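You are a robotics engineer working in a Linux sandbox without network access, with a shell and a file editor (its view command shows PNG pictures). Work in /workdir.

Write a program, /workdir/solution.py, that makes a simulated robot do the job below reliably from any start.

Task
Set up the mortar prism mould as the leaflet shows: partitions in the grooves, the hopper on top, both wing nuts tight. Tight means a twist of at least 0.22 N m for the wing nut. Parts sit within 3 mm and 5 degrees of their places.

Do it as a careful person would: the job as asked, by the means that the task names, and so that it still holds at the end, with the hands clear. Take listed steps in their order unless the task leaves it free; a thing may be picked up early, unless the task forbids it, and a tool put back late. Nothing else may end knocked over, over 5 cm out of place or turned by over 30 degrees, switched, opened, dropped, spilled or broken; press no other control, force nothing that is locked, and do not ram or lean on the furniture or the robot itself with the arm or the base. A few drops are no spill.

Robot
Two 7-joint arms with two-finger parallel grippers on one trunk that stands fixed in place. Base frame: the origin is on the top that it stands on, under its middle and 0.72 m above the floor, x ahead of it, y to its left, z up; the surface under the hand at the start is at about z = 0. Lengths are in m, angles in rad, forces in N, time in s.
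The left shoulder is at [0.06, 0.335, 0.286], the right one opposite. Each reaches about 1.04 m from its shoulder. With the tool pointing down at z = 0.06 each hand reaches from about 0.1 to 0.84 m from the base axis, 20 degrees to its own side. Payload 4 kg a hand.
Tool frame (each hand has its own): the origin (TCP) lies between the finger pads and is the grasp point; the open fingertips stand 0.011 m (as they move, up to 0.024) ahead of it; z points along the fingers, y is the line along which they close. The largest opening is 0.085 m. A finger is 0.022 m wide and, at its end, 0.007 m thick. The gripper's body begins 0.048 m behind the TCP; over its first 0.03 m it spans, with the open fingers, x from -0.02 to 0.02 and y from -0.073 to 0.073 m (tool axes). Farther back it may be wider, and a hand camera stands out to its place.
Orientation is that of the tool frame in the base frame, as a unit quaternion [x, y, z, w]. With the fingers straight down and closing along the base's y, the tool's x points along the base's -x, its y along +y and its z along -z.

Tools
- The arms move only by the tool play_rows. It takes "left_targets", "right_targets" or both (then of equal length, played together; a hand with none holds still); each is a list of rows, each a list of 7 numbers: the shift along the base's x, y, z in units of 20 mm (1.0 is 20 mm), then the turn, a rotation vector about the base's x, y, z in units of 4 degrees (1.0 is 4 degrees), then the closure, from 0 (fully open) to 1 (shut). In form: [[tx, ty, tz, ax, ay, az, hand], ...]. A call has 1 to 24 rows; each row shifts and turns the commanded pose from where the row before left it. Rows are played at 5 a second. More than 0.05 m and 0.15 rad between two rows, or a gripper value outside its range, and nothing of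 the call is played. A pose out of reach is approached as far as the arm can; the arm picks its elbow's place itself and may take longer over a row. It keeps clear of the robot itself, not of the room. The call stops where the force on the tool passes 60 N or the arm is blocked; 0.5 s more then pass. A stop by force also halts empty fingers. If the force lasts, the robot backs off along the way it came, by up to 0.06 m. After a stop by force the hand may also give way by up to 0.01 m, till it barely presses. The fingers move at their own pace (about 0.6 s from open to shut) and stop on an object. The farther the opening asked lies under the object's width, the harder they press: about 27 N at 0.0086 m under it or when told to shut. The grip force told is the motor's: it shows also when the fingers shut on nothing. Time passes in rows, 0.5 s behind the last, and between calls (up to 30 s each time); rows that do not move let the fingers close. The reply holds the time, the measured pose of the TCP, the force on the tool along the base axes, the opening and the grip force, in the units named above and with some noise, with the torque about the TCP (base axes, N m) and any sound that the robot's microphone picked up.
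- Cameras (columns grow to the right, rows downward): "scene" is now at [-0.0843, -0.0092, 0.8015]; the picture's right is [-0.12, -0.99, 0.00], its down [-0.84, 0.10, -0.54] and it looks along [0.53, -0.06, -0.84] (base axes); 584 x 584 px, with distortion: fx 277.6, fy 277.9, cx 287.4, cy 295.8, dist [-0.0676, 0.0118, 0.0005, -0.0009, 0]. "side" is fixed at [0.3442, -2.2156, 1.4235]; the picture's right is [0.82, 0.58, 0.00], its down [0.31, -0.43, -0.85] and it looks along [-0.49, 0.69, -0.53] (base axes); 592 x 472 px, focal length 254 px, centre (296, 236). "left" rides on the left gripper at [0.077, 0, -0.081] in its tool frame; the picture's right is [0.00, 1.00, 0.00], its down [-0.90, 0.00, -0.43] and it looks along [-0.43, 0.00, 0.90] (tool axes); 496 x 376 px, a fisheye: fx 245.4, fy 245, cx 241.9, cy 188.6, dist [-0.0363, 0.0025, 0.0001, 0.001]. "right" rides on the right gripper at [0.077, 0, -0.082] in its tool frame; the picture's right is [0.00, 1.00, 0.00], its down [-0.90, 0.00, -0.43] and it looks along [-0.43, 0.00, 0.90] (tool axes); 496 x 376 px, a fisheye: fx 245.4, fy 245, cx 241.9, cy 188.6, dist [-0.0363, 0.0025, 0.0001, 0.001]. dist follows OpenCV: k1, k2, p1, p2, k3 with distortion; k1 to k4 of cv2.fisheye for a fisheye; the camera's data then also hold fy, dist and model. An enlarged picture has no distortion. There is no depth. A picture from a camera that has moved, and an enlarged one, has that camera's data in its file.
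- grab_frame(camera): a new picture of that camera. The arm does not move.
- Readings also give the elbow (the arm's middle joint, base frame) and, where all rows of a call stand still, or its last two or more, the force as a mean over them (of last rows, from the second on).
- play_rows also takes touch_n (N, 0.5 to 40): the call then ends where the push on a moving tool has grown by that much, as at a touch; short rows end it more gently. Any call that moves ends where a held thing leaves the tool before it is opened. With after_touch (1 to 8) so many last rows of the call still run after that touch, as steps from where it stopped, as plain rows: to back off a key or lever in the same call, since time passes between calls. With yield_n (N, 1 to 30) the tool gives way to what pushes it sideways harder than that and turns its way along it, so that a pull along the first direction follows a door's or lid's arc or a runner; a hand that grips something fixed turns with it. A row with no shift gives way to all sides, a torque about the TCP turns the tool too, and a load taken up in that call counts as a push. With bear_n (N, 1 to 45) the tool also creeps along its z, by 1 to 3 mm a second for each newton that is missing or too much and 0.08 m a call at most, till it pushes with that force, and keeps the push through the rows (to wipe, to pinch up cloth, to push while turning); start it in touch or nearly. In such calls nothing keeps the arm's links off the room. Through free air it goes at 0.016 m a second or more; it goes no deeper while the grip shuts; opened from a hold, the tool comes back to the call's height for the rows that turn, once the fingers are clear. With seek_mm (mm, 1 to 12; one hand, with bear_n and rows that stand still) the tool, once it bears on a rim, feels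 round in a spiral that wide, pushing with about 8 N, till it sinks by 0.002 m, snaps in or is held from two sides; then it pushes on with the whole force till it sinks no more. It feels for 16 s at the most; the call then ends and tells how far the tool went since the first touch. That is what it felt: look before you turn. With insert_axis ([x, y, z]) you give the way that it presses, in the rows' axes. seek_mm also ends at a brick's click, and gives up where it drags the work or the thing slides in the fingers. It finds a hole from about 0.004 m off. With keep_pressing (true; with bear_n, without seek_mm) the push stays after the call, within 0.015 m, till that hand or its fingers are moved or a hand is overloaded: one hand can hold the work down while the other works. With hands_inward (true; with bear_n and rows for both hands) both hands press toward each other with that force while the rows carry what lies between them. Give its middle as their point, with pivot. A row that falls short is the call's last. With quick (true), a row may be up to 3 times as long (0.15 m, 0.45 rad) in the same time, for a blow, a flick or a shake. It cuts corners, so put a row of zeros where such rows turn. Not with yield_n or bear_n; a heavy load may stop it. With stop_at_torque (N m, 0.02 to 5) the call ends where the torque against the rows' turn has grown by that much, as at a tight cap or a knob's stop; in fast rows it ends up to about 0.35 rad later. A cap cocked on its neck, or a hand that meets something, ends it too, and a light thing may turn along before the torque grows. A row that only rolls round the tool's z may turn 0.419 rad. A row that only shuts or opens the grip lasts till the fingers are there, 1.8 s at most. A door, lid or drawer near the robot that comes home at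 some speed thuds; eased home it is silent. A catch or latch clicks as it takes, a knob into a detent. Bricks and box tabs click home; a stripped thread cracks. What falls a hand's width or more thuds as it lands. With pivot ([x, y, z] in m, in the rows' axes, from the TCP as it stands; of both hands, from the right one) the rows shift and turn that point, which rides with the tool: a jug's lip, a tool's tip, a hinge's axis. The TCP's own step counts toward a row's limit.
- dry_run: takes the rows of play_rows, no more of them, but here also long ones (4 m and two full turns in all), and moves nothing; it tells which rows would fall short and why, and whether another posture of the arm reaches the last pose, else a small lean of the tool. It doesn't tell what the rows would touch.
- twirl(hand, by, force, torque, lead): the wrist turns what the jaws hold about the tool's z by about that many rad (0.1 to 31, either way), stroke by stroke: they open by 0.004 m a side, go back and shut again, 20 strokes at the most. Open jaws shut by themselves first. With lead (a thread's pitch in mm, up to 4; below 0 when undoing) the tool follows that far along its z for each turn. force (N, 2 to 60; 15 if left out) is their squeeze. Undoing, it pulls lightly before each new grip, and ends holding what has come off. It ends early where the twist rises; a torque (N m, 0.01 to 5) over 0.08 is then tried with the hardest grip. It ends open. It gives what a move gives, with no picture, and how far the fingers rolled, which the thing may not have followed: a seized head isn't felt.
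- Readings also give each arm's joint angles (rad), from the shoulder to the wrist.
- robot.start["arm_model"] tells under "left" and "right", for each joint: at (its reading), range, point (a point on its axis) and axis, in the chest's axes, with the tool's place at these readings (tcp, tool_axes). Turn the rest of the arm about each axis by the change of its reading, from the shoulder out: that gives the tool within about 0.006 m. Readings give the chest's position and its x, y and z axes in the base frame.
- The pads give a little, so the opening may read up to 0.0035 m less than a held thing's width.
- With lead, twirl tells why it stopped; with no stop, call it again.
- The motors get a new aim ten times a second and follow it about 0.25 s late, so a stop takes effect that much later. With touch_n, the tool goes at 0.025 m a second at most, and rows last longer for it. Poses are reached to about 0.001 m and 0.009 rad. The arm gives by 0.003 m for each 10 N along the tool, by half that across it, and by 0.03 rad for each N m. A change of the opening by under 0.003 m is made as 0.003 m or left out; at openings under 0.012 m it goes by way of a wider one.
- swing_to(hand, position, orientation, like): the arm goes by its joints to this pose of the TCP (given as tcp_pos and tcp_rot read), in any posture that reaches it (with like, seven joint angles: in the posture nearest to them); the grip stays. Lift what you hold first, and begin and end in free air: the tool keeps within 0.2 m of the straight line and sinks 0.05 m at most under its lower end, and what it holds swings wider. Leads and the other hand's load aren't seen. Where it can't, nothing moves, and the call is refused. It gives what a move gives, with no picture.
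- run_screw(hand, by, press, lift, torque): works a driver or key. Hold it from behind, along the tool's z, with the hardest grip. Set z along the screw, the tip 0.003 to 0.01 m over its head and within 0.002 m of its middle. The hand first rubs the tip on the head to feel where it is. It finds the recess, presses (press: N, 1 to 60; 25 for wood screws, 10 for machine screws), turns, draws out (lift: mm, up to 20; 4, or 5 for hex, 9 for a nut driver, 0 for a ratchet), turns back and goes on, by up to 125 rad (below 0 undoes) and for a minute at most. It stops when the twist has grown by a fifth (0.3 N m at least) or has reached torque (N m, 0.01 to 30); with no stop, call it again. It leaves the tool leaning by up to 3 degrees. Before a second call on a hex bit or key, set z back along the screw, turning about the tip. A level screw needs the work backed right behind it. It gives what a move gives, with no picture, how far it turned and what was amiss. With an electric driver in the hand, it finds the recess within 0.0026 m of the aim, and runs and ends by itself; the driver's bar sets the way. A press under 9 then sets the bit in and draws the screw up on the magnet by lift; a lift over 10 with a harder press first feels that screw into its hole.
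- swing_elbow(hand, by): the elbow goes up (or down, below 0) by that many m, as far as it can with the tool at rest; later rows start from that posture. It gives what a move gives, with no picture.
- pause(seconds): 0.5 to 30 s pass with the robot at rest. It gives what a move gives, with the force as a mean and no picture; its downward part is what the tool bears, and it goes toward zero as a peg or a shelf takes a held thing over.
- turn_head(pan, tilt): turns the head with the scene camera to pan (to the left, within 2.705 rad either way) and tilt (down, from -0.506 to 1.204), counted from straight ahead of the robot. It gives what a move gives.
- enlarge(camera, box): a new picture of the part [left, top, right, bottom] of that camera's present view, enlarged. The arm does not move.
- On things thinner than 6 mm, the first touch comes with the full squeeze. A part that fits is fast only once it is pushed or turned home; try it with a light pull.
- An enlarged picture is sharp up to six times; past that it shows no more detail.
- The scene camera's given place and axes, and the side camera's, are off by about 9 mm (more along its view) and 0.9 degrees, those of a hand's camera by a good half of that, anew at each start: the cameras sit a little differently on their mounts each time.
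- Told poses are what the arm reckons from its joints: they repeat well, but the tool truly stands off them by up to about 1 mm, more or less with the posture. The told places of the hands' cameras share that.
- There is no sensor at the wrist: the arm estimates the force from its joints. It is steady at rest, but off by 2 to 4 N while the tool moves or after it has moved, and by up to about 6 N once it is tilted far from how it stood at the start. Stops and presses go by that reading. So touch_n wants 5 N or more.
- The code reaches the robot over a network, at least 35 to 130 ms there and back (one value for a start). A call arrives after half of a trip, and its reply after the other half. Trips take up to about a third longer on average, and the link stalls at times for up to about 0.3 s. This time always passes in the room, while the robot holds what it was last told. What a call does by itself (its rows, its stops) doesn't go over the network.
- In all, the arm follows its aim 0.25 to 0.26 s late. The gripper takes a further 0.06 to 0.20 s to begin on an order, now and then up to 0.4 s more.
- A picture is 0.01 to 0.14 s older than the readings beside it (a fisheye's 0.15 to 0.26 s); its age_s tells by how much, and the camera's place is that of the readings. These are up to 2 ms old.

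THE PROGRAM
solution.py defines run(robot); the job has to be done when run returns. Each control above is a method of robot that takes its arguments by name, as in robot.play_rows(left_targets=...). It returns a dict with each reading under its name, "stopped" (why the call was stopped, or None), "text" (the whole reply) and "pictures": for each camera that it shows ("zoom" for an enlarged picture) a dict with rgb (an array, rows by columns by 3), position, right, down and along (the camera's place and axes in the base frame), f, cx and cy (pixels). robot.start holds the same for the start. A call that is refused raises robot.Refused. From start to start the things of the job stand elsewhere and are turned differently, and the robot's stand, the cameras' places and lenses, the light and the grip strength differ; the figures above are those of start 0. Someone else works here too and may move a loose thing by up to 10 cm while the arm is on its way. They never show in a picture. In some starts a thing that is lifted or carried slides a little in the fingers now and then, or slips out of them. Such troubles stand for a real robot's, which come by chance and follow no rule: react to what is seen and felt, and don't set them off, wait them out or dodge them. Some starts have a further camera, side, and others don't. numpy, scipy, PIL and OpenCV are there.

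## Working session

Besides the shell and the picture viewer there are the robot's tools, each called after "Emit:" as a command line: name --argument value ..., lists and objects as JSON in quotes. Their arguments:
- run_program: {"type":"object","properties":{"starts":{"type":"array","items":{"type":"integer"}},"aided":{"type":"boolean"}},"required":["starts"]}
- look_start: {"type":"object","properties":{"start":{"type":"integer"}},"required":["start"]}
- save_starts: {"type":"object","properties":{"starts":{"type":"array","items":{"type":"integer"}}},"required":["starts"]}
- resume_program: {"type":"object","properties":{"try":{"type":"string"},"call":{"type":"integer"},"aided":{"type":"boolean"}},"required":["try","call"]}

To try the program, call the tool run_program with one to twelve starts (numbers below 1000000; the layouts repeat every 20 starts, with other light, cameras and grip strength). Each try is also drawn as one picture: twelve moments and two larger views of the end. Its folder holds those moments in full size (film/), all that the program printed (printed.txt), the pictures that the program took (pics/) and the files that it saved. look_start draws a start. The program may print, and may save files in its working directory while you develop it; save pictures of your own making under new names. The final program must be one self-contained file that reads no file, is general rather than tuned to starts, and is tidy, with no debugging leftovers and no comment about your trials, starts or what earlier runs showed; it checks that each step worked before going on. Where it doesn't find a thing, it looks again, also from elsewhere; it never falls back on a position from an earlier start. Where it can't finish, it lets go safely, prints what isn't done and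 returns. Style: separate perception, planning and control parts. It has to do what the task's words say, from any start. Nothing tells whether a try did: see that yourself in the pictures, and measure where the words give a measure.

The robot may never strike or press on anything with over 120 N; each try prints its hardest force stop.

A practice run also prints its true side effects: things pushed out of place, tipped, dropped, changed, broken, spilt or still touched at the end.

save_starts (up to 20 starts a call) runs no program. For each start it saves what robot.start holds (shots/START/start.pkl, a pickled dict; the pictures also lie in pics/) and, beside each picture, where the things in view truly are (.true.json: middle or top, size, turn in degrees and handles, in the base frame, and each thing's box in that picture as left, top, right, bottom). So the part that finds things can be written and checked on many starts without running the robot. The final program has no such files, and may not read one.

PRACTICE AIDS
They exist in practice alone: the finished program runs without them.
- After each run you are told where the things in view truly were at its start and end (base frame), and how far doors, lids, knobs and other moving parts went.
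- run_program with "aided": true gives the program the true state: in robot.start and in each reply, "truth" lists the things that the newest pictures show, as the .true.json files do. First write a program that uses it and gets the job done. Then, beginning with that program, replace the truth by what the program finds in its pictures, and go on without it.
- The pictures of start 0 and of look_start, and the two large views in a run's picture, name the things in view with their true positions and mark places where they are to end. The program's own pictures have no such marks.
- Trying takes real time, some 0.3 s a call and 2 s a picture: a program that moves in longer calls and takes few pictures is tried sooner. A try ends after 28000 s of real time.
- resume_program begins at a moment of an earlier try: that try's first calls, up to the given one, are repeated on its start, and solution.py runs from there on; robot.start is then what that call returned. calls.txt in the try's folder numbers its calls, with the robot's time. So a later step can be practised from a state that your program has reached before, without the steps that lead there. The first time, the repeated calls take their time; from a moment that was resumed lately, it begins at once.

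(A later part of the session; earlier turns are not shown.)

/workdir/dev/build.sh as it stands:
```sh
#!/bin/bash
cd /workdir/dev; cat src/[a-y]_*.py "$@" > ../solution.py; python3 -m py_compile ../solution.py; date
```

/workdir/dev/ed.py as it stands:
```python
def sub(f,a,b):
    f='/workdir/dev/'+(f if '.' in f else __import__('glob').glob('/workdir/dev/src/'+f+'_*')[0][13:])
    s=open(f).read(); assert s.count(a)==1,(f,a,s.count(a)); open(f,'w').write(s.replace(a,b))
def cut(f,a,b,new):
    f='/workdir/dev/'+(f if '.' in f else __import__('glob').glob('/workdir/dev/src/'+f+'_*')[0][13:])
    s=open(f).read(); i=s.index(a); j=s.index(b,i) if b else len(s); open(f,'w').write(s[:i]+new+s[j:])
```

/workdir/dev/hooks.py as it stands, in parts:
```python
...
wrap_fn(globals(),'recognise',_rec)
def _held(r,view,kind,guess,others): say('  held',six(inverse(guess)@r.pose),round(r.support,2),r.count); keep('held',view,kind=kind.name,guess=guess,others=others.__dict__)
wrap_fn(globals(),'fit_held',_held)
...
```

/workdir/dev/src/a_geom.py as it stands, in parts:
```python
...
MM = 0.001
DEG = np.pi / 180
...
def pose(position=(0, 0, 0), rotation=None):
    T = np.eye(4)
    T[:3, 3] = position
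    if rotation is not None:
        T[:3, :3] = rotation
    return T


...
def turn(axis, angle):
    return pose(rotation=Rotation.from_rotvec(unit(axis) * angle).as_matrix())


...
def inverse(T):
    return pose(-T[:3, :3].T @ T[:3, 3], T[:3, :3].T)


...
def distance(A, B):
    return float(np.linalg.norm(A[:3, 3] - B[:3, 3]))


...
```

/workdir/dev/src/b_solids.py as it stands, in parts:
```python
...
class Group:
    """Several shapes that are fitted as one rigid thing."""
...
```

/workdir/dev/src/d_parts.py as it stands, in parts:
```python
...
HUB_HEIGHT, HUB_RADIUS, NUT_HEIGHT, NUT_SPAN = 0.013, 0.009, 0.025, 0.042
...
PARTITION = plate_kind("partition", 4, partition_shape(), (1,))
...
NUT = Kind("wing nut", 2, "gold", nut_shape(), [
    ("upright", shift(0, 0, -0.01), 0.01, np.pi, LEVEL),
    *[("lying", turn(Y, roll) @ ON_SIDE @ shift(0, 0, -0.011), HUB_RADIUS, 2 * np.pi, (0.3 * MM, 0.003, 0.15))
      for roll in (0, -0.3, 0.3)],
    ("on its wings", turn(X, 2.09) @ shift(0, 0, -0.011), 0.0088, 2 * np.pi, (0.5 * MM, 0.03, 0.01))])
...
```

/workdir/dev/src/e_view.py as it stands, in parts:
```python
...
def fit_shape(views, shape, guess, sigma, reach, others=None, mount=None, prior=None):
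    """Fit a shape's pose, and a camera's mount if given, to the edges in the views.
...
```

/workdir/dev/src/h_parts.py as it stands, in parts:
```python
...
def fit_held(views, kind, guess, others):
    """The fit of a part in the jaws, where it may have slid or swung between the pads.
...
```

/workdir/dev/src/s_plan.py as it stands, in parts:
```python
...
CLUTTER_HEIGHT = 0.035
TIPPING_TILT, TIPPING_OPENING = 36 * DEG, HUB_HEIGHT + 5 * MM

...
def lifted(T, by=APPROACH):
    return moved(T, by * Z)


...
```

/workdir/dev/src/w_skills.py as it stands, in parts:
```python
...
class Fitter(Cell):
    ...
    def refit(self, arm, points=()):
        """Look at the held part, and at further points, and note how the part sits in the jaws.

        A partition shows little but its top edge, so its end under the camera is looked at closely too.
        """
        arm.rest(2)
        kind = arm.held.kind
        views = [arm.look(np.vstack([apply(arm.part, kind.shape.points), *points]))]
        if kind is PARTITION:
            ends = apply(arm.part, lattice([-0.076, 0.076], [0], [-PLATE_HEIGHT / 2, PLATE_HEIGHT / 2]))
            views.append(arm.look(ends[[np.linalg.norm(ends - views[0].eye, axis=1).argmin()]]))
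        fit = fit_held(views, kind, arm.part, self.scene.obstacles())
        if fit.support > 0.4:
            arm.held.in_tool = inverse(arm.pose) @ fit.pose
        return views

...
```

```bash
cd /workdir/dev; cat src/g_find.py src/h_parts.py; sed -n '/^def fit_shape/,$p' src/e_view.py
```

```text
# ======================================================================
# Perception: finding the parts and the room
# ======================================================================


class Thing:
    """A part as it was seen. `frame` is the level frame of its rest, `ground` the height that it lies on."""

    def __init__(self, kind, rest, frame, score=0.0, ground=0.0):
        self.kind, self.rest, self.frame, self.score, self.ground = kind, rest, frame, score, ground

    @property
    def pose(self):
        return self.frame @ self.rest.lay

    @property
    def place(self):
        return self.frame[:3, 3]

    @property
    def solids(self):
        return self.rest.shape.solids.at(self.frame)

    @property
    def points(self):
        return apply(self.frame, self.rest.shape.points)

    def fitted(self, views, reach, others=None, mount=None):
        """The thing with its pose fitted to the views; its score is the share of edges seen."""
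        rest, size = self.rest, np.abs(self.rest.shape.points).max()
        prior = flat_pose(*self.place[:2], self.ground + rest.height, yaw_of(self.frame))
        sigma = [2 * reach, 2 * reach, *rest.play, 2 * reach / size if rest.period else 1e-4]
        fit = fit_shape(views, rest.shape, self.frame, sigma, reach, others, mount, prior)
        return Thing(self.kind, rest, fit.pose, fit.support * min(fit.count / 30, 1), self.ground)


def match_blob(view, kind, blob, ground=0.0):
    """The poses of a part whose silhouettes suit a mask, the best first; the score is the overlap."""
    rows, columns = np.nonzero(blob)
    centre = np.array([columns.mean(), rows.mean()])
    zoom = 30 / (np.hypot(columns - centre[0], rows - centre[1]).max() + 1)
    size, middle = (96, 96), np.array([48.0, 48.0])
    smooth = cv2.GaussianBlur(blob.astype(np.float32), (0, 0), 0.4 / min(zoom, 1))
    seen = cv2.warpAffine(smooth, np.c_[zoom * np.eye(2), middle - zoom * centre], size) > 0.5

    def trial(rest, corners, spot, yaw):
        pieces = (view.project(apply(flat_pose(*spot, yaw), corners)) - centre) * zoom + middle
        moments = cv2.moments(silhouette(pieces, size))
        off = middle - np.array([moments["m10"], moments["m01"]]) / max(moments["m00"], 1)
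        drawn = silhouette(pieces + off, size) > 0
        return (drawn & seen).sum() / max((drawn | seen).sum(), 1), yaw, off

    matches = []
    for rest in kind.rests:
        corners = rest.shape.solids.corners()
        height = ground + rest.height
        spot = view.locate(centre, height + corners[..., 2].mean())
        spot[2] = height
        coarse = [trial(rest, corners, spot, yaw) for yaw in np.arange(0, rest.period + 1e-6, 15 * DEG)[:24]]
        coarse.sort(key=lambda t: -t[0])
        rivals = [t for t in coarse if abs(wrap(t[1] - coarse[0][1], rest.period or 1)) > 0.6]
        for _, rough, off in coarse[:1] + rivals[:1]:
            near = view.locate(view.project(spot) + off / zoom, height)
            steps = np.linspace(-8, 8, 7) * DEG if rest.period else [0]
            overlap, yaw, off = max((trial(rest, corners, near, rough + s) for s in steps), key=lambda t: t[0])
            near = view.locate(view.project(near) + off / zoom, height)
            matches.append(Thing(kind, rest, flat_pose(*near, yaw), overlap, ground))
    return sorted(matches, key=lambda thing: -thing.score)


def ground_at(base, points):
    """The height of what lies under the points: the base plate or the bench."""
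    return BASE_TOP * (np.abs(apply(inverse(base.frame), points)[..., :2]) < BASE_HALF).all(axis=-1)


def find_by_colour(view, kind, ground=0.0, base=None):
    """For each patch of the part's colour and about its size, the poses that suit it."""
    rest = kind.rests[0]
    mask = (getattr(view.colours, kind.colour) & view.clear).astype(np.uint8)
    pixel = view.eye[2] / view.f[0]
    mask = cv2.morphologyEx(mask, cv2.MORPH_CLOSE, disc(int(np.clip(2 * MM / pixel, 1, 8))))
    if kind is not HOPPER:
        mask = ndimage.binary_fill_holes(mask).astype(np.uint8)
    count, labels, stats, centres = cv2.connectedComponentsWithStats(mask)
    found = []
    for i in np.flatnonzero(stats[1:, cv2.CC_STAT_AREA] >= 12) + 1:
        spot = view.locate(centres[i], rest.height)
        pixels = view.project(apply(pose(spot), rest.shape.solids.corners()))
        expected = cv2.contourArea(cv2.convexHull(np.clip(pixels, -4000, 4000).reshape(-1, 2).astype(np.float32)))
        if 0.2 < stats[i, cv2.CC_STAT_AREA] / max(expected, 1) < 1.8 and within_reach(spot):
            found.append(match_blob(view, kind, labels == i, ground_at(base, spot) if base else ground))
    return found


def within_reach(point):
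    return point[0] > 0.03 and np.hypot(point[0] - 0.06, abs(point[1]) - 0.335) < 0.75


class BenchMap:
    """The bench from above: where any view shows its bare top, and where something pale stands."""

    STEP = 0.003

    def __init__(self, views):
        xs, ys = np.arange(-0.05, 1.0, self.STEP), np.arange(-0.9, 0.9, self.STEP)
        self.cells = np.stack(np.broadcast_arrays(xs[:, None], ys[None], 0.0), axis=2)
        bench, pale, seen = np.zeros((3, len(xs), len(ys)))
        for view in views:
            layers = np.dstack([view.colours.bench, view.colours.pale, view.clear]) & view.clear[..., None]
            pixels = view.project(self.cells)
            steep = np.linalg.norm(self.cells - view.eye, axis=2) < 2.5 * view.eye[2]
            votes = (sample(layers.astype(np.float32), pixels) > 0.6) & steep[..., None]
            bench, pale, seen = bench + votes[..., 0], pale + votes[..., 1], seen + votes[..., 2]
        self.seen = seen > 0
        self.bare = self.patches((bench > 0) & (bench >= pale), 2, 0.01)
        self.plain = bench > 0.7 * seen
        self.pale, self.paleness = (pale > 0) & ~self.bare, pale / np.maximum(seen, 1)

    def patches(self, mask, radius, area):
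        """The mask without its thin parts and its patches under that area."""
        mask = cv2.morphologyEx(mask.astype(np.uint8), cv2.MORPH_OPEN, disc(radius))
        count, labels, stats, _ = cv2.connectedComponentsWithStats(mask)
        return (stats[:, cv2.CC_STAT_AREA] * self.STEP ** 2 > area)[labels] & (mask > 0)

    def boundary(self, region, beyond, bearings):
        """The straight line along which `region` best gives way to `beyond`, facing one of the bearings.

        Returns a level frame on that line, with x across it, and the ends of the stretch along its y.
        """
        rim = region & ~ndimage.binary_erosion(region, border_value=1)
        rim = self.cells[rim & (cv2.dilate(beyond.astype(np.uint8), disc(3)) > 0)][:, :2]
        bulk = self.cells[::4, ::4][region[::4, ::4]][:, :2]
        ticks, best = np.arange(-1.5, 1.5, self.STEP), (0, 0, 0)
        for bearing in bearings:
            normal = np.array([np.cos(bearing), np.sin(bearing)])
            on_line = ndimage.gaussian_filter1d(np.histogram(rim @ normal, ticks)[0].astype(float), 1.5)
            past = len(bulk) - np.roll(np.cumsum(np.histogram(bulk @ normal, ticks)[0]), -4)
            score = on_line - 0.05 * past
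            best = max(best, (score.max(), bearing, ticks[score.argmax()] + self.STEP))
        frame = turn(Z, best[1]) @ shift(best[2])
        along = rim[np.abs(rim @ frame[:2, 0] - best[2]) < 0.012] @ frame[:2, 1]
        return (frame, along.min(), along.max()) if best[0] > 4 else (frame, 0.0, 0.0)

    def pale_share(self, frame, near, far, start, end):
        """How pale the views show a rectangle of that frame."""
        x, y, _ = np.moveaxis(apply(inverse(frame), self.cells), 2, 0)
        strip = self.seen & (x > near) & (x < far) & (y > start) & (y < end)
        return self.paleness[strip].mean() if strip.sum() > 500 else 0.0

    def walls(self):
        """Walls stand where the bare top ends along a straight line, with something pale beyond."""
        walls = Solids()
        for side, paleness in ((-90, 0.8), (0, 0.6), (90, 0.8)):
            frame, start, end = self.boundary(self.bare, self.seen & ~self.bare, np.arange(side - 15, side + 15, 0.25) * DEG)
            if end - start > 0.2 and self.pale_share(frame, 0.03, 0.15, start, end) > paleness:
                walls += box(0, 1, -2, 2, -0.1, 2).at(frame)
        return walls

    def leaflets(self, walls):
        """Leaflets are large pale patches within the walls. They lean back from their feet."""
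        inside = np.ones(self.pale.shape, bool)
        for frame, half in zip(walls.poses, walls.halves):
            inside &= apply(inverse(frame), self.cells)[..., 0] < -half[0] - 0.02
        labels, count = ndimage.label(self.patches(self.pale & inside, 1, 0.012))
        leaflets = Solids()
        for sheet in (labels == i + 1 for i in range(count)):
            frame, start, end = self.boundary(sheet, self.bare, np.arange(150, 210, 0.5) * DEG)
            if frame[0, 3] > 0.2 and end - start > 0.08 and self.pale_share(frame, -0.22, -0.005, start, end) > 0.6:
                sides = start - 0.005, end + 0.005
                leaflets += (box(-0.03, 0, *sides, 0, 0.3).at(frame @ turn(Y, -LEAFLET_LEAN))
                             + box(-0.2, -0.1, *sides, 0, 0.28).at(frame))
        return leaflets

    def room(self):
        walls = self.walls()
        return walls + self.leaflets(walls)

    def elbow_room(self, known):
        """For a coarse grid of places, how far the bare top reaches round each, but for the known solids."""
        away = known.gaps(self.cells.reshape(-1, 3)).min(axis=0, initial=1).reshape(self.plain.shape)
        free = self.patches(self.plain | (away < 0.012) | self.bare & (away < 0.04), 1, 0.01)
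        room = ndimage.distance_transform_edt(free, self.STEP)
        return self.cells[::7, ::7].reshape(-1, 3), room[::7, ::7].ravel()


def colour_share(views, colour, points):
    """For a two-dimensional array of points, the share of the views that show a colour there."""
    votes = np.zeros((*points.shape[:2], 2))
    for view in views:
        layers = np.dstack([getattr(view.colours, colour) & view.clear, view.clear]).astype(np.float32)
        steepness = (view.eye[2] - points[..., 2]) / np.linalg.norm(points - view.eye, axis=2)
        votes += steepness[..., None] ** 4 * sample(layers, view.project(points))
    return (votes[..., 0] / (votes[..., 1] + 0.02)).astype(np.float32)


class ColourSlice:
    """A slice through the room at some height over the ground, with each cell's share of a colour.

    The views agree only where a surface of that colour truly lies at that height.
    """

    STEP = 0.002

    def __init__(self, views, colour, height, base, solids):
        xs, ys = np.arange(-0.05, 0.8, self.STEP), np.arange(-0.8, 0.8, self.STEP)
        self.cells = np.stack(np.broadcast_arrays(xs[:, None], ys[None], height), axis=2)
        self.cells[..., 2] += ground_at(base, self.cells)
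        self.share, self.solids = colour_share(views, colour, self.cells), solids

    def vacant(self, point):
        return within_reach(point) and self.solids.gaps(point[None] - 0.006 * Z).min() > 3 * MM

    def bars(self, length, width):
        """Level frames of the bars of about that size, with x along them, the clearest first."""
        size = int(np.hypot(*self.share.shape))
        middle = np.array(self.share.shape[::-1]) / 2
        along, across = round(length / self.STEP) | 1, round(width / self.STEP) | 1
        flank, end = across // 2 + 4, along // 2 + 6
        peaks = []
        for angle in np.arange(0, 180, 3.0):
            M = cv2.getRotationMatrix2D(tuple(middle), angle, 1.0)
            M[:, 2] += size / 2 - middle
            turned = cv2.warpAffine(self.share, M, (size, size))
            strip, cap = cv2.blur(turned, (3, along)), cv2.blur(turned, (across, 5))
            score = (cv2.blur(turned, (across, along))
                     - 0.5 * (np.roll(strip, flank, axis=1) + np.roll(strip, -flank, axis=1))
                     - 0.1 * (np.roll(cap, end, axis=0) + np.roll(cap, -end, axis=0)))
            back = cv2.invertAffineTransform(M)
            for row, column in np.argwhere((score > 0.35) & (score >= cv2.dilate(score, disc(3)))):
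                y, x = back @ (column, row, 1) * self.STEP + self.cells[0, 0, [1, 0]]
                peaks.append((score[row, column], x, y, np.arctan2(back[0, 1], back[1, 1])))
        frames, taken = [], Solids()
        spine = np.linspace(-0.45, 0.45, 31)[:, None] * length * X
        for _, x, y, yaw in sorted(peaks, reverse=True):
            frame = flat_pose(x, y, self.cells[0, 0, 2], yaw)
            if self.vacant(frame[:3, 3]) and taken.gaps(apply(frame, spine)).min(initial=1) > 4 * MM:
                frames.append(frame)
                taken += box(-length / 2, length / 2, -width / 2, width / 2, -1, 1).at(frame)
        return frames


def nearest_views(views, place, count=4):
    """The views that show a place from nearest."""
    showing = [view for view in views if view.sees(place[None])[0]]
    return sorted(showing, key=lambda view: np.linalg.norm(view.eye - place))[:count]


def top_match(views, plate):
    """How well a plate's top face fills a patch of steel, with none round it: 1 at best."""
    hx, hy, hz = np.abs(plate.rest.shape.points).max(axis=0)
    xs, ys = np.linspace(4 * MM - hx, hx - 4 * MM, 40), np.linspace(2.5 * MM - hy, hy - 2.5 * MM, 20)
    lines = [lattice(xs, [b * (hy + out)], [hz]) for out in (-2 * MM, 2.5 * MM) for b in (-1, 1)]
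    lines += [lattice([-hx - out, hx + out], ys, [hz]) for out in (-3 * MM, 4 * MM)]
    shares = colour_share(views, "steel", apply(plate.frame, lines))
    return float(shares.mean(axis=1) @ (0.25, 0.25, -0.25, -0.25, 0.5, -0.5))


def plate_guesses(frame, lying, ground):
    """Every way in which a plate could make a bar at that frame."""
    return [Thing(kind, rest, flat_pose(*frame[:2, 3], ground + rest.height, yaw_of(frame) + yaw), 0, ground)
            for kind in (PARTITION, END_PLATE) for rest in kind.rests if rest.name == lying
            for yaw in np.arange(0, rest.period - 1, np.pi)]


def find_plates(views, base, fixed):
    groups, plates = [], []
    for lying, height, width in (("upright", PLATE_HEIGHT + 2.5 * MM, 0.009), ("flat", 0.012, 0.037)):
        bars = ColourSlice(views, "steel", height, base, fixed).bars(0.166, width)
        groups += [plate_guesses(frame, lying, ground_at(base, frame[:3, 3])) for frame in bars]
    for rivals in groups:
        others = fixed + union(other[0].solids for other in groups if other is not rivals)
        near = nearest_views(views, rivals[0].place)
        fits = [rival.fitted(near, 0.006, others) for rival in rivals]
        for fit in fits:
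            fit.score = (fit.score + top_match(near, fit)) / 2
        plates.append(max(fits, key=lambda fit: fit.score))
    return plates


def best_fit(views, rivals, reach, others):
    """Fit the likelier of the silhouette matches to the edges, and keep the best by both measures."""
    rivals = sorted(rivals, key=lambda rival: -rival.score)
    rivals = [rival for rival in rivals[:5] if rival.score > rivals[0].score - 0.12]
    fits = [rival.fitted(views, reach, others) for rival in rivals]
    for fit, rival in zip(fits, rivals):
        fit.score = (2 * fit.score + rival.score) / 3
    return max(fits, key=lambda fit: fit.score, default=None)


def find_coloured(views, kind, base, others):
    """The hoppers, sleeves or nuts that at least two views agree on."""
    sightings = [poses for view in views for poses in find_by_colour(view, kind, base=base) if poses[0].score > 0.5]
    sightings = [poses for poses in sightings if others.gaps(poses[0].place[None] + 0.01 * Z).min() > 3 * MM]
    sightings.sort(key=lambda poses: -poses[0].score)
    size, found = np.abs(kind.shape.points[:, :2]).max(), []
    while sightings and len(found) < kind.count + 3:
        first = sightings[0][0]
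        agreeing = [poses for poses in sightings if distance(poses[0].frame, first.frame) < 0.4 * size + 0.007]
        sightings = [poses for poses in sightings if distance(poses[0].frame, first.frame) > size + 0.007]
        if len(agreeing) > 1:
            rivals = [thing for poses in agreeing[:2] for thing in poses[:3]]
            found.append(best_fit(nearest_views(views, first.place), rivals, 0.003 + 0.03 * size, others))
    return found


def find_parts(views, base, fixed, wanted):
    """The loose parts. Of look-alikes, those near the base plate are taken to be its own."""

    def likeliest(found):
        def merit(thing):
            return thing.score - max(distance(thing.frame, base.frame) - 0.5, 0)

        found = sorted((thing for thing in found if merit(thing) > 0.48), key=merit, reverse=True)
        return [thing for kind in PARTS for thing in [t for t in found if t.kind is kind][:wanted[kind] + 1]]

    things = likeliest(find_plates(views, base, fixed)) if wanted[END_PLATE] + wanted[PARTITION] else []
    for kind in (HOPPER, SLEEVE, NUT):
        others = fixed + union(thing.solids for thing in things)
        things += likeliest(find_coloured(views, kind, base, others))[:wanted[kind]]
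    return things


def recognise(view, thing, others):
    """A thing as a close view shows it, or None if it is not about where it was."""
    kind, frame = thing.kind, thing.frame
    if kind in (SLEEVE, NUT):
        near = [poses for poses in find_by_colour(view, kind, thing.ground) if distance(poses[0].frame, frame) < 0.03]
        rivals = min(near, key=lambda poses: distance(poses[0].frame, frame), default=[])
        found = best_fit([view], rivals, 0.002, others)
        found = found and found.fitted([view], 0.001, others)
    else:
        rivals = [thing] + (plate_guesses(frame, thing.rest.name, thing.ground) if kind is not HOPPER else [])
        fits = [rival.fitted([view], 0.01, others).fitted([view], 0.003, others) for rival in rivals]
        found = max(fits, key=lambda fit: fit.score + 0.03 * (fit.kind is kind))
    return found if found and found.score > 0.5 else None


def fit_held(views, kind, guess, others):
    """The fit of a part in the jaws, where it may have slid or swung between the pads.

    A partition is seen edge on, which tells little of its swing; it is taken to be as it was grasped.
    """
    swing = 0.002 if kind is PARTITION else 0.08
    sigma = [2 * MM, MM, 3 * MM, 0.05, 0.05, 0.05] if kind in (SLEEVE, NUT) else [3 * MM, MM, 4 * MM, 0.012, swing, 0.012]
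    starts = [moved(guess, -sunk * MM * Z) for sunk in (0, 4, 8, 12)]
    fits = [fit_shape(views, kind.shape, start, sigma, 0.002, others, prior=guess) for start in starts]
    if max(fit.support for fit in fits) < 0.75 and kind is not PARTITION:
        starts = [start @ turn(Y, angle * DEG) for angle in (-5, 5, -11, 11) for start in starts[:2]]
        fits += [fit_shape(views, kind.shape, start, sigma, 0.003, others, prior=guess) for start in starts]
    best = max(fits, key=lambda fit: fit.support - 4 * distance(fit.pose, guess))
    return fit_shape(views, kind.shape, best.pose, sigma, 0.0015, others, prior=guess)


def fit_mould(views, scene, guess, others):
    """The frame of the base plate, by all that shows of the mould as it stands."""
    sigma = [MM, MM, 0.5 * MM, 0.002, 0.002, 0.005]
    fit = fit_shape(views, scene.mould(), guess, sigma, 0.002, others)
    return fit.pose if fit.support > 0.4 else guess
def fit_shape(views, shape, guess, sigma, reach, others=None, mount=None, prior=None):
    """Fit a shape's pose, and a camera's mount if given, to the edges in the views.

    The pose may leave `prior` (the guess by default) by about `sigma`: three shifts and three
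    turns in its own frame. Edges are sought as far as `reach` from their guessed places. Bevels
    and glare make a thing look a little thinner or thicker, so that swell is fitted too.
    """
    others = Solids() if others is None else others
    prior = guess if prior is None else prior
    sigma = np.array([*sigma, *([5 * MM] * 3 + [0.7 * DEG] * 3 if mount else []), 0.3 * MM])
    poses = [inverse(prior) @ guess] + ([mount.error] if mount else [])
    x = np.concatenate([np.r_[T[:3, 3], Rotation.from_matrix(T[:3, :3]).as_rotvec()] for T in poses] + [[0.0]])

    def shifts(profiles, x):
        T = prior @ small_motion(x)
        error = small_motion(x[6:]) if mount else None
        return np.concatenate([p.shifts(T, x[-1], p.view.told @ error if p.view.mount is mount else None)
                               for p in profiles])

    for window in (reach, max(reach / 2.5, 0.6 * MM), 0.5 * MM):
        profiles = [EdgeProfiles(v, shape, prior @ small_motion(x), window, others) for v in views]
        profiles = [p for p in profiles if p.count]
        if not profiles:
            return Fit(guess)
        now = shifts(profiles, x)
        J = np.stack([(shifts(profiles, x + step) - now) / 1e-5 for step in 1e-5 * np.eye(len(x))], axis=1)
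        offsets, peaks, scale, weights = (np.concatenate([getattr(p, name) for p in profiles])
                                          for name in ("offsets", "peaks", "scale", "weights"))
        offsets = offsets - now[:, None]
        noise = np.hypot(0.5, 0.15 * MM * scale)
        change = np.zeros(len(x))
        for width in np.geomspace(0.7 * window, 0.25 * window, 8):
            spread = np.hypot(noise, width * scale)
            likely = peaks * np.exp(-0.5 * ((offsets - (J @ change)[:, None]) / spread[:, None]) ** 2)
            total = likely.sum(1)
            target = (likely * offsets).sum(1) / np.maximum(total, 1e-9)
            trust = weights * total / (total + 0.15) / spread ** 2 / 4
            normal = (J.T * trust) @ J + np.diag(sigma ** -2.0)
            change = np.linalg.solve(normal, J.T @ (trust * target) - x / sigma ** 2)
        x = x + change
        if mount:
            mount.error = small_motion(x[6:])
    close = np.abs(offsets - (J @ change)[:, None]) < 2.2 * noise[:, None]
    support = np.average(np.minimum((peaks * close).max(1) / 0.4, 1), weights=weights)
    return Fit(prior @ small_motion(x), float(support), len(weights), np.sqrt(np.diag(np.linalg.inv(normal)))[:6])
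```

```bash
cd /workdir/dev; cat src/q_route.py src/p_kin.py; cat p10.py vw.py lg.sh ed.py
```

```text
JOINT_MARGIN = 0.12
LINK_CLEARANCE = 0.015
TRAVEL_CLEARANCE = 0.012
TRUNK = box(-0.16, 0.05, -0.05, 0.05, 0, 0.9)


def least_gap(solids, centres, radii):
    """For each row of sphere centres, the least distance of its spheres to the solids."""
    middle = (centres.min(axis=1) + centres.max(axis=1)) / 2
    extent = (np.linalg.norm(centres - middle[:, None], axis=2) + radii).max(axis=1)
    near = solids.gaps(middle) < extent + 0.05
    least = np.full(len(centres), 0.05)
    for i in np.flatnonzero(near.any(axis=1)):
        rows = near[i]
        gaps = solids.only([i]).gaps(centres[rows].reshape(-1, 3)).reshape(rows.sum(), -1) - radii
        least[rows] = np.minimum(least[rows], gaps.min(axis=1))
    return least


def carried(body, poses):
    """The body's sphere centres at each of the poses."""
    poses = np.asarray(poses)
    return body.centres @ poses[:, :3, :3].transpose(0, 2, 1) + poses[:, None, :3, 3]


def body_gap(solids, body, poses):
    return least_gap(solids, carried(body, poses), body.radii)


def sphere_gap(centres, radii, others, other_radii):
    between = np.linalg.norm(centres[:, :, None] - others[..., None, :, :], axis=3)
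    return (between - radii[:, None] - other_radii).min(axis=(1, 2))


def link_spheres(kinematics, q):
    """Sphere centres along upper arm, forearm and wrist for rows of joint angles, and their radii."""
    tools, points, _ = kinematics.forward(q)
    shoulder, elbow, wrist, flange = points[:, 1], points[:, 3], points[:, 5], points[:, 6]
    chain = [shoulder + s * (elbow - shoulder) for s in np.linspace(0.3, 1, 7)]
    chain += [elbow + s * (wrist - elbow) for s in np.linspace(0.2, 1, 7)]
    chain += [wrist + s * (flange - wrist) for s in np.linspace(0.3, 0.95, 4)]
    radii = [0.052] * 5 + [0.06, 0.072, 0.058] + [0.05] * 5 + [0.058] + [0.048] * 4
    return np.stack(chain, axis=1), np.array(radii), tools


def straight(A, B, extra_turn=0.0, step=0.04, turn_step=0.13):
    """Tool poses from A to B; the roll about the tool's z is changed by extra_turn."""
    axis = np.cross(A[:3, 2], B[:3, 2])
    lean = unit(axis) * np.arctan2(np.linalg.norm(axis), A[:3, 2] @ B[:3, 2])
    rest = (Rotation.from_rotvec(lean).as_matrix() @ A[:3, :3]).T @ B[:3, :3]
    roll = np.arctan2(rest[1, 0], rest[0, 0]) + extra_turn
    if distance(A, B) < 1e-4 and np.linalg.norm(lean) < 1e-3:
        turn_step *= 2.5
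    n = int(np.ceil(max(distance(A, B) / step, np.hypot(roll, np.linalg.norm(lean)) / turn_step, 1e-3)))
    shares = np.arange(1, n + 1)[:, None] / n
    poses = np.tile(np.eye(4), (n, 1, 1))
    poses[:, :3, 3] = A[:3, 3] + shares * (B[:3, 3] - A[:3, 3])
    poses[:, :3, :3] = (Rotation.from_rotvec(shares * lean).as_matrix() @ A[:3, :3]
                        @ Rotation.from_rotvec(shares * roll * Z).as_matrix())
    return list(poses)


def through(poses, step=0.04):
    return [T for A, B in zip(poses, poses[1:]) for T in straight(A, B, step=step)]


class Route:
    """Tool poses to follow, with swings by the joints (each to a pose and a posture) between two stretches."""

    def __init__(self, before, swings=(), after=()):
        self.before, self.swings, self.after = list(before), list(swings), list(after)

    def __len__(self):
        return len(self.before) + len(self.after) + 20 * len(self.swings)


def raised(T, height, x=None, y=None):
    return pose([T[0, 3] if x is None else x, T[1, 3] if y is None else y, max(T[2, 3], height)], T[:3, :3])


class Router:
    """Finds postures and routes for one arm among fixed solids and the other arm."""

    def __init__(self, kinematics, solids, other_arm, body):
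        self.kinematics, self.other_arm, self.body = kinematics, other_arm, body
        x, y, z = kinematics.shoulder
        self.inward = -np.sign(y)
        self.column = cylinder(x, y, 0.05, 0, z + 0.06)
        self.solids = solids + TRUNK + cylinder(x, -y, 0.052, 0, z + 0.06)

    def link_gap(self, q):
        """How far the arm's links are from everything, and the hand from the robot itself."""
        centres, radii, tools = link_spheres(self.kinematics, q)
        hand = carried(Spheres(self.body.centres[::4], self.body.radii[::4]), tools), self.body.radii[::4]
        other = self.other_arm.centres, self.other_arm.radii
        return np.min([least_gap(self.solids, centres, radii),
                       least_gap(self.column, centres[:, 10:], radii[10:]) + 0.01,
                       sphere_gap(centres, radii, *other), sphere_gap(*hand, *other) + 0.008,
                       sphere_gap(*hand, centres[:, :7], radii[:7])], axis=0)

    def hand_gap(self, poses):
        return body_gap(self.solids + self.column, self.body, poses)

    def trace(self, q, poses):
        """The joint angles along tool poses, for each row of q, and whether the arm can follow."""
        trail, able = [], np.ones(len(q), bool)
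        floor = np.minimum(JOINT_MARGIN, self.kinematics.margin(q) - 0.01)
        for T in poses:
            before = q
            q, error = self.kinematics.settle(q, T, 2)
            able &= (error < 0.002) & (self.kinematics.margin(q) > floor) & (np.abs(q - before).max(axis=1) < 0.45)
            trail.append(q)
            if not able.any():
                break
        return np.stack(trail, axis=1), able

    def postures(self, T, then=()):
        """Clear postures at T from which the tool can go on through `then`, the best first."""
        q = self.kinematics.postures(T, np.linspace(-1.5, 1.5, 21))
        q = q[self.kinematics.margin(q) > JOINT_MARGIN + 0.04]
        if not len(q):
            return q
        trail, able = self.trace(q, [T] + through([T, *then]))
        q, trail = q[able], trail[able]
        if not len(q):
            return q
        ends = trail[:, [0, trail.shape[1] // 2, -1]]
        gap = self.link_gap(ends.reshape(-1, 7)).reshape(len(q), -1).min(axis=1)
        margin = self.kinematics.margin(trail).min(axis=1)
        elbow = self.kinematics.forward(q)[1][:, 3]
        cost = (-20 * gap - 2 * np.minimum(margin, 0.6) - 3 * elbow[:, 2] - self.inward * elbow[:, 1]
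                + 0.8 * (q[:, 1] < 0) + 0.8 * (q[:, 5] < 0))
        order = np.argsort(cost)
        return q[order[gap[order] > LINK_CLEARANCE + 0.003]]

    def follows(self, q, poses, then=()):
        """The joint angles at the last pose, if the links stay clear all the way and through `then`."""
        trail, able = self.trace(q[None], poses + through([poses[-1], *then]))
        if not able[0]:
            return None
        gaps = self.link_gap(np.vstack([q, trail[0]]))
        return trail[0, len(poses) - 1] if gaps.min() > min(LINK_CLEARANCE, gaps[0] - MM) else None

    def can_swing(self, first, last, clear):
        """Whether a swing between two postures keeps near the straight line, level and clear."""
        swing = np.linspace(first, last, 30)
        tools = self.kinematics.forward(swing)[0]
        stray = tools[:, :3, 3] - np.linspace(tools[0, :3, 3], tools[-1, :3, 3], 30)
        if (np.linalg.norm(stray, axis=1).max() > 0.17 or tools[:, 2, 3].min() < tools[[0, -1], 2, 3].min() - 0.04
                or tools[:, 2, 2].max() > tools[[0, -1], 2, 2].max() + 0.3):
            return False
        gaps = self.link_gap(swing)
        return gaps.min() > min(LINK_CLEARANCE, gaps[0] - MM) and clear(tools)

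    def swing_chain(self, first, lasts, hubs, clear):
        """A short chain of swings from `first` to one of `lasts`, by way of the hubs; None if none is found."""
        nodes = np.vstack([first, lasts, *hubs])
        apart = np.linalg.norm((nodes[:, None] - nodes) * (1, 1, 1, 1, 0.7, 0.7, 0.3), axis=2)
        left = apart[:, 1:len(lasts) + 1].min(axis=1)
        queue, done = [(0.0, 0.0, [0])], set()
        for _ in range(1500):
            while queue and queue[0][2][-1] in done:
                heapq.heappop(queue)
            if not queue:
                break
            _, cost, chain = heapq.heappop(queue)
            if len(chain) > 1 and not self.can_swing(*nodes[chain[-2:]], clear):
                continue
            if 0 < chain[-1] <= len(lasts):
                return nodes[chain[1:]]
            done.add(chain[-1])
            for node, step in enumerate(0.5 + apart[chain[-1]] ** 2):
                heapq.heappush(queue, (cost + step + 2 * left[node], cost + step, chain + [node]))
        return None

    def route(self, q, start, goal, then=(), swings=0):
        """A clear route from the present pose to the goal, with no swing, one or several; or None."""
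        ends = self.hand_gap([start, goal])
        if ends[1] < 0:
            return None
        limits = np.minimum(ends - MM, TRAVEL_CLEARANCE)

        def clear(poses):
            away = np.linalg.norm(np.array(poses)[:, None, :3, 3] - [start[:3, 3], goal[:3, 3]], axis=2)
            return (self.hand_gap(poses) > np.minimum((limits + 0.05 * away).min(axis=1), TRAVEL_CLEARANCE)).all()

        def distinct(poses):
            return poses[:1] + [B for A, B in zip(poses, poses[1:]) if distance(A, B) > MM]

        def legs(A, B):
            lift, drop = raised(start, A[2, 3]), raised(goal, B[2, 3])
            return through(distinct([start, lift, A]), 0.03), through(distinct([B, drop, goal]), 0.03)

        mid_y = self.kinematics.shoulder[1] + 0.2 * self.inward
        stations = [(start, goal)] + [(raised(start, h), raised(goal, h)) for h in (0.15, 0.2, 0.3)]
        stations += [(raised(start, h, x, y), raised(goal, h, x, y))
                     for h in (0.2, 0.3) for x, y in ((0.36, None), (0.38, mid_y), (0.45, mid_y))]
        for A, B in stations if not swings else ():
            out, back = legs(A, B)
            roll = rotation_between(A, B) @ A[:3, 2]
            for extra in (0.0, -2 * np.pi * np.sign(roll)):
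                poses = out + straight(A, B, extra) + back
                if clear(poses) and self.follows(q, poses, then) is not None:
                    return Route(poses)

        arrivals = self.postures(goal, then) if swings else ()
        for A, B in (stations[2:] if swings == 1 else stations[:4]) if len(arrivals) else ():
            out, back = legs(A, B)
            first = self.follows(q, out) if out else q
            if first is None or not clear(out + [B] + back):
                continue
            trail, able = self.trace(arrivals[:12], [goal] + back[::-1] + [B])
            lasts = [last for last in trail[able, -1] if self.follows(last, [B] + back, then) is not None]
            if not lasts or min(A[2, 3], B[2, 3]) < 0.12:
                continue
            turned = [turn(Z, yaw) @ A for yaw in np.arange(6) * np.pi / 3]
            hubs = [A, B] + [raised(T, 0.28, 0.42, y) for T in turned for y in (mid_y, mid_y + 0.2 * self.inward)]
            chain = self.swing_chain(first, lasts, [self.postures(T)[::3] for T in hubs if swings > 1], clear)
            if chain is not None:
                return Route(out, zip([*self.kinematics.forward(chain)[0][:-1], B], chain), back)
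        return None


# ======================================================================
# Planning: the arms' kinematics, clearances and routes
# ======================================================================


class Kinematics:
    """One 7-joint arm, from the robot's own account of its joints."""

    def __init__(self, model, chest):
        self.at = np.array(model["at"])
        self.limits = np.array(model["range"])
        self.points = apply(chest, model["point"])
        self.axes = unit(np.array(model["axis"]) @ chest[:3, :3].T)
        tool = Rotation.from_matrix(np.array(model["tool_axes"]).T).as_matrix()
        self.tool = chest @ pose(model["tcp"], tool)
        upright, points, axes = (a[0] for a in self.forward(np.zeros((1, 7))))
        self.signs = np.sign(axes[:, 1] + axes[:, 2])
        self.shoulder = np.array([points[0, 0], points[0, 1], points[1, 2]])
        self.upper = points[3, 2] - points[1, 2]
        self.fore = points[5, 2] - points[3, 2]
        self.hand = upright[2, 3] - points[5, 2]
        self.upright = upright[:3, :3]

    def forward(self, q):
        """Tool poses, joint points and joint axes for rows of joint angles."""
        n = len(q)
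        R, t = np.tile(np.eye(3), (n, 1, 1)), np.zeros((n, 3))
        points, axes = np.empty((n, 7, 3)), np.empty((n, 7, 3))
        for j in range(7):
            points[:, j] = R @ self.points[j] + t
            axes[:, j] = R @ self.axes[j]
            K = np.cross(np.eye(3), self.axes[j])
            angle = (q[:, j] - self.at[j])[:, None, None]
            R = R @ (np.eye(3) + np.sin(angle) * K + (1 - np.cos(angle)) * (K @ K))
            t = points[:, j] - R @ self.points[j]
        T = np.tile(np.eye(4), (n, 1, 1))
        T[:, :3, :3] = R @ self.tool[:3, :3]
        T[:, :3, 3] = R @ self.tool[:3, 3] + t
        return T, points, axes

    def settle(self, q, T, steps=4):
        """The least change of the joints q that brings the tool to T, and the error left."""
        q = np.array(q, float)
        for step in range(steps + 1):
            now, points, axes = self.forward(q)
            spin = Rotation.from_matrix(T[..., :3, :3] @ now[:, :3, :3].transpose(0, 2, 1))
            error = np.hstack([T[..., :3, 3] - now[:, :3, 3], spin.as_rotvec()])
            if step == steps:
                return q, np.linalg.norm(error, axis=1)
            J = np.concatenate([np.cross(axes, now[:, None, :3, 3] - points), axes], axis=2)
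            gram = J.transpose(0, 2, 1) @ J + 1e-4 * np.eye(6)
            q += (J @ np.linalg.solve(gram, error[..., None]))[..., 0]

    def margin(self, q):
        """How far the joints are from their nearest limit."""
        return np.minimum(q - self.limits[:, 0], self.limits[:, 1] - q).min(axis=-1)

    def postures(self, T, swivels):
        """Joint angles that reach T with the elbow swung that far from its highest place."""
        to_wrist = T[:3, 3] - self.hand * T[:3, 2] - self.shoulder
        reach = np.linalg.norm(to_wrist)
        bend = (reach ** 2 - self.upper ** 2 - self.fore ** 2) / (2 * self.upper * self.fore)
        if abs(bend) > 0.985:
            return np.empty((0, 7))
        way = to_wrist / reach
        up = unit(Z - way[2] * way)
        along = (reach ** 2 + self.upper ** 2 - self.fore ** 2) / (2 * reach)
        out = np.cos(swivels)[:, None] * up + np.sin(swivels)[:, None] * np.cross(way, up)
        elbow = along * way + np.sqrt(self.upper ** 2 - along ** 2) * out
        upper, fore = unit(elbow), unit(to_wrist - elbow)
        hinge = unit(np.cross(upper, fore))
        first = np.stack([np.cross(hinge, upper), hinge, upper], axis=2)
        second = np.stack([np.cross(hinge, fore), hinge, fore], axis=2)
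        last = second.transpose(0, 2, 1) @ T[:3, :3] @ self.upright.T

        def angles(R, side):
            return np.stack([np.arctan2(side * R[:, 1, 2], side * R[:, 0, 2]),
                             side * np.arccos(np.clip(R[:, 2, 2], -1, 1)),
                             np.arctan2(side * R[:, 2, 1], -side * R[:, 2, 0])], axis=1)

        elbows = np.full((len(swivels), 1), np.arccos(bend))
        q = np.vstack([np.hstack([angles(first, a), elbows, angles(last, b)])
                       for a in (1, -1) for b in (1, -1)]) * self.signs
        q = q[self.margin(q) > 0]
        if not len(q):
            return q
        q, error = self.settle(q, T, 3)
        return q[(error < 0.001) & (self.margin(q) > 0)]
LIMIT=330
def jrun(self):
    self.fitter.first_look(); self.fitter.survey()
    for nut in [t for t in self.scene.things if t.kind is NUT and t.rest.name!='upright']:
        try:
            self.move([nut],self.aside)
        except Setback as e: say('SETBACK',repr(e))
Job.run=jrun
from dv import *
import sys
def vload(run,n):
    f=glob.glob(f'/workdir/runs/{run}/v{n:03d}_*.pkl')[0]; d=pickle.load(open(f,'rb')); d['views']=[unslim(v) for v in d.get('views') or [d['view']]]; d['view']=d['views'][0]; return d
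def fat_thing(a,b,*c): k=(BASE,*PARTS)[a]; return Thing(k,k.rests[b],*c)
def kind_of(name): return [k for k in PARTS if k.name==name][0]
def state(run,n=None):
    fs=sorted(glob.glob(f'/workdir/runs/{run}/state*.pkl')); f=[f for f in fs if n is None or int(f[-8:-4])<=n][-1]
    d=pickle.load(open(f,'rb')); sc=Scene()
    sc.room=Solids(**d['room']); sc.base=fat_thing(*d['base']); sc.things=[fat_thing(*t) for t in d['things']]; sc.spots,sc.elbow_room=d['spots']
    for s,(seat,t) in zip(sc.slots,d['slots']): s.seat,s.thing=seat,t and fat_thing(*t)
    return sc,d
def out(ims,name='a'):
    h=max(i.shape[0] for i in ims); cv2.imwrite(f'/workdir/pics/{name}.png',np.hstack([np.pad(i,((0,h-i.shape[0]),(0,0),(0,0))) for i in ims])[...,::-1])
#!/bin/bash
# lg.sh RUN PATTERN [N]
for d in /workdir/runs/$1*; do echo "== $d"; grep -v '^  File\|^    [a-z~^ ]\|Traceback\|^$' $d/log.txt | grep -v ' cal \| survey ' | grep -E "${2:-.}" | tail -${3:-1000} | cut -c1-${4:-170}; done
def sub(f,a,b):
    f='/workdir/dev/'+(f if '.' in f else __import__('glob').glob('/workdir/dev/src/'+f+'_*')[0][13:])
    s=open(f).read(); assert s.count(a)==1,(f,a,s.count(a)); open(f,'w').write(s.replace(a,b))
def cut(f,a,b,new):
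    f='/workdir/dev/'+(f if '.' in f else __import__('glob').glob('/workdir/dev/src/'+f+'_*')[0][13:])
    s=open(f).read(); i=s.index(a); j=s.index(b,i) if b else len(s); open(f,'w').write(s[:i]+new+s[j:])
```

```bash
cd /workdir/dev; cat > /tmp/e.py <<'EOF'
from ed import *
sub('s','36 * DEG, HUB_HEIGHT','33 * DEG, HUB_HEIGHT')
cut('h','def fit_held','def fit_mould','''def fit_held(views, kind, guess, tool, others):
    """The fit of a part in the jaws, where it may have slid or swung between the pads.

    A partition is seen edge on, which tells little of its swing; it is taken to be as it was grasped.
    """
    pads = pose(guess[:3, 3], tool[:3, :3])
    in_pads = inverse(pads) @ guess
    shape = Group([(kind.shape, in_pads)])
    sigma = [3 * MM, MM, 4 * MM, 0.012, 0.002 if kind is PARTITION else 0.07, 0.05 if kind is NUT else 0.012]
    starts = [lifted(pads, -sunk * MM) for sunk in (0, 4, 8, 12)]
    fits = [fit_shape(views, shape, start, sigma, 0.002, others, prior=pads) for start in starts]
    if max(fit.support for fit in fits) < 0.75 and kind is not PARTITION:
        starts = [start @ turn(Y, angle * DEG) for angle in (-5, 5, -11, 11) for start in starts[:2]]
        fits += [fit_shape(views, shape, start, sigma, 0.003, others, prior=pads) for start in starts]
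    best = max(fits, key=lambda fit: fit.support - 4 * distance(fit.pose, pads))
    best = fit_shape(views, shape, best.pose, sigma, 0.0015, others, prior=pads)
    best.pose = best.pose @ in_pads
    return best


''')
sub('w','fit_held(views, kind, arm.part, self','fit_held(views, kind, arm.part, arm.pose, self')
sub('hooks.py','def _held(r,view,kind,guess,others)','def _held(r,view,kind,guess,tool,others)')
sub('hooks.py','guess=guess,others=others.__dict__','guess=guess,tool=tool,others=others.__dict__')
EOF
python3 - < /tmp/e.py; grep -n "class Fit" -A8 src/e_view.py; sed -n '/^class Group/,$p' src/b_solids.py; echo 'LIMIT=1100' > p11.py; ./build.sh hooks.py p11.py
```

```text
158:class Fit:
159-    """A fitted pose, the share of its edges that the pictures show, and its uncertainty."""
160-
161-    def __init__(self, T, support=0.0, count=0, sigma=np.full(6, np.inf)):
162-        self.pose, self.support, self.count, self.sigma = T, support, count, sigma
163-
164-
165-def fit_shape(views, shape, guess, sigma, reach, others=None, mount=None, prior=None):
166-    """Fit a shape's pose, and a camera's mount if given, to the edges in the views.
class Group:
    """Several shapes that are fitted as one rigid thing."""

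    def __init__(self, members):
        self.members = members
        self.solids = union(shape.solids.at(T) for shape, T in members)
        self.points = np.vstack([apply(T, shape.points) for shape, T in members])

    def edges(self, eye):
        placed = []
        for shape, T in self.members:
            rows = shape.edges(apply(inverse(T), eye))
            vectors = rows[:, 3:12].reshape(-1, 3) @ T[:3, :3].T
            placed.append(np.hstack([apply(T, rows[:, :3]), vectors.reshape(-1, 9), rows[:, 12:]]))
        return np.vstack(placed)
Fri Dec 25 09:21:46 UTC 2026
```

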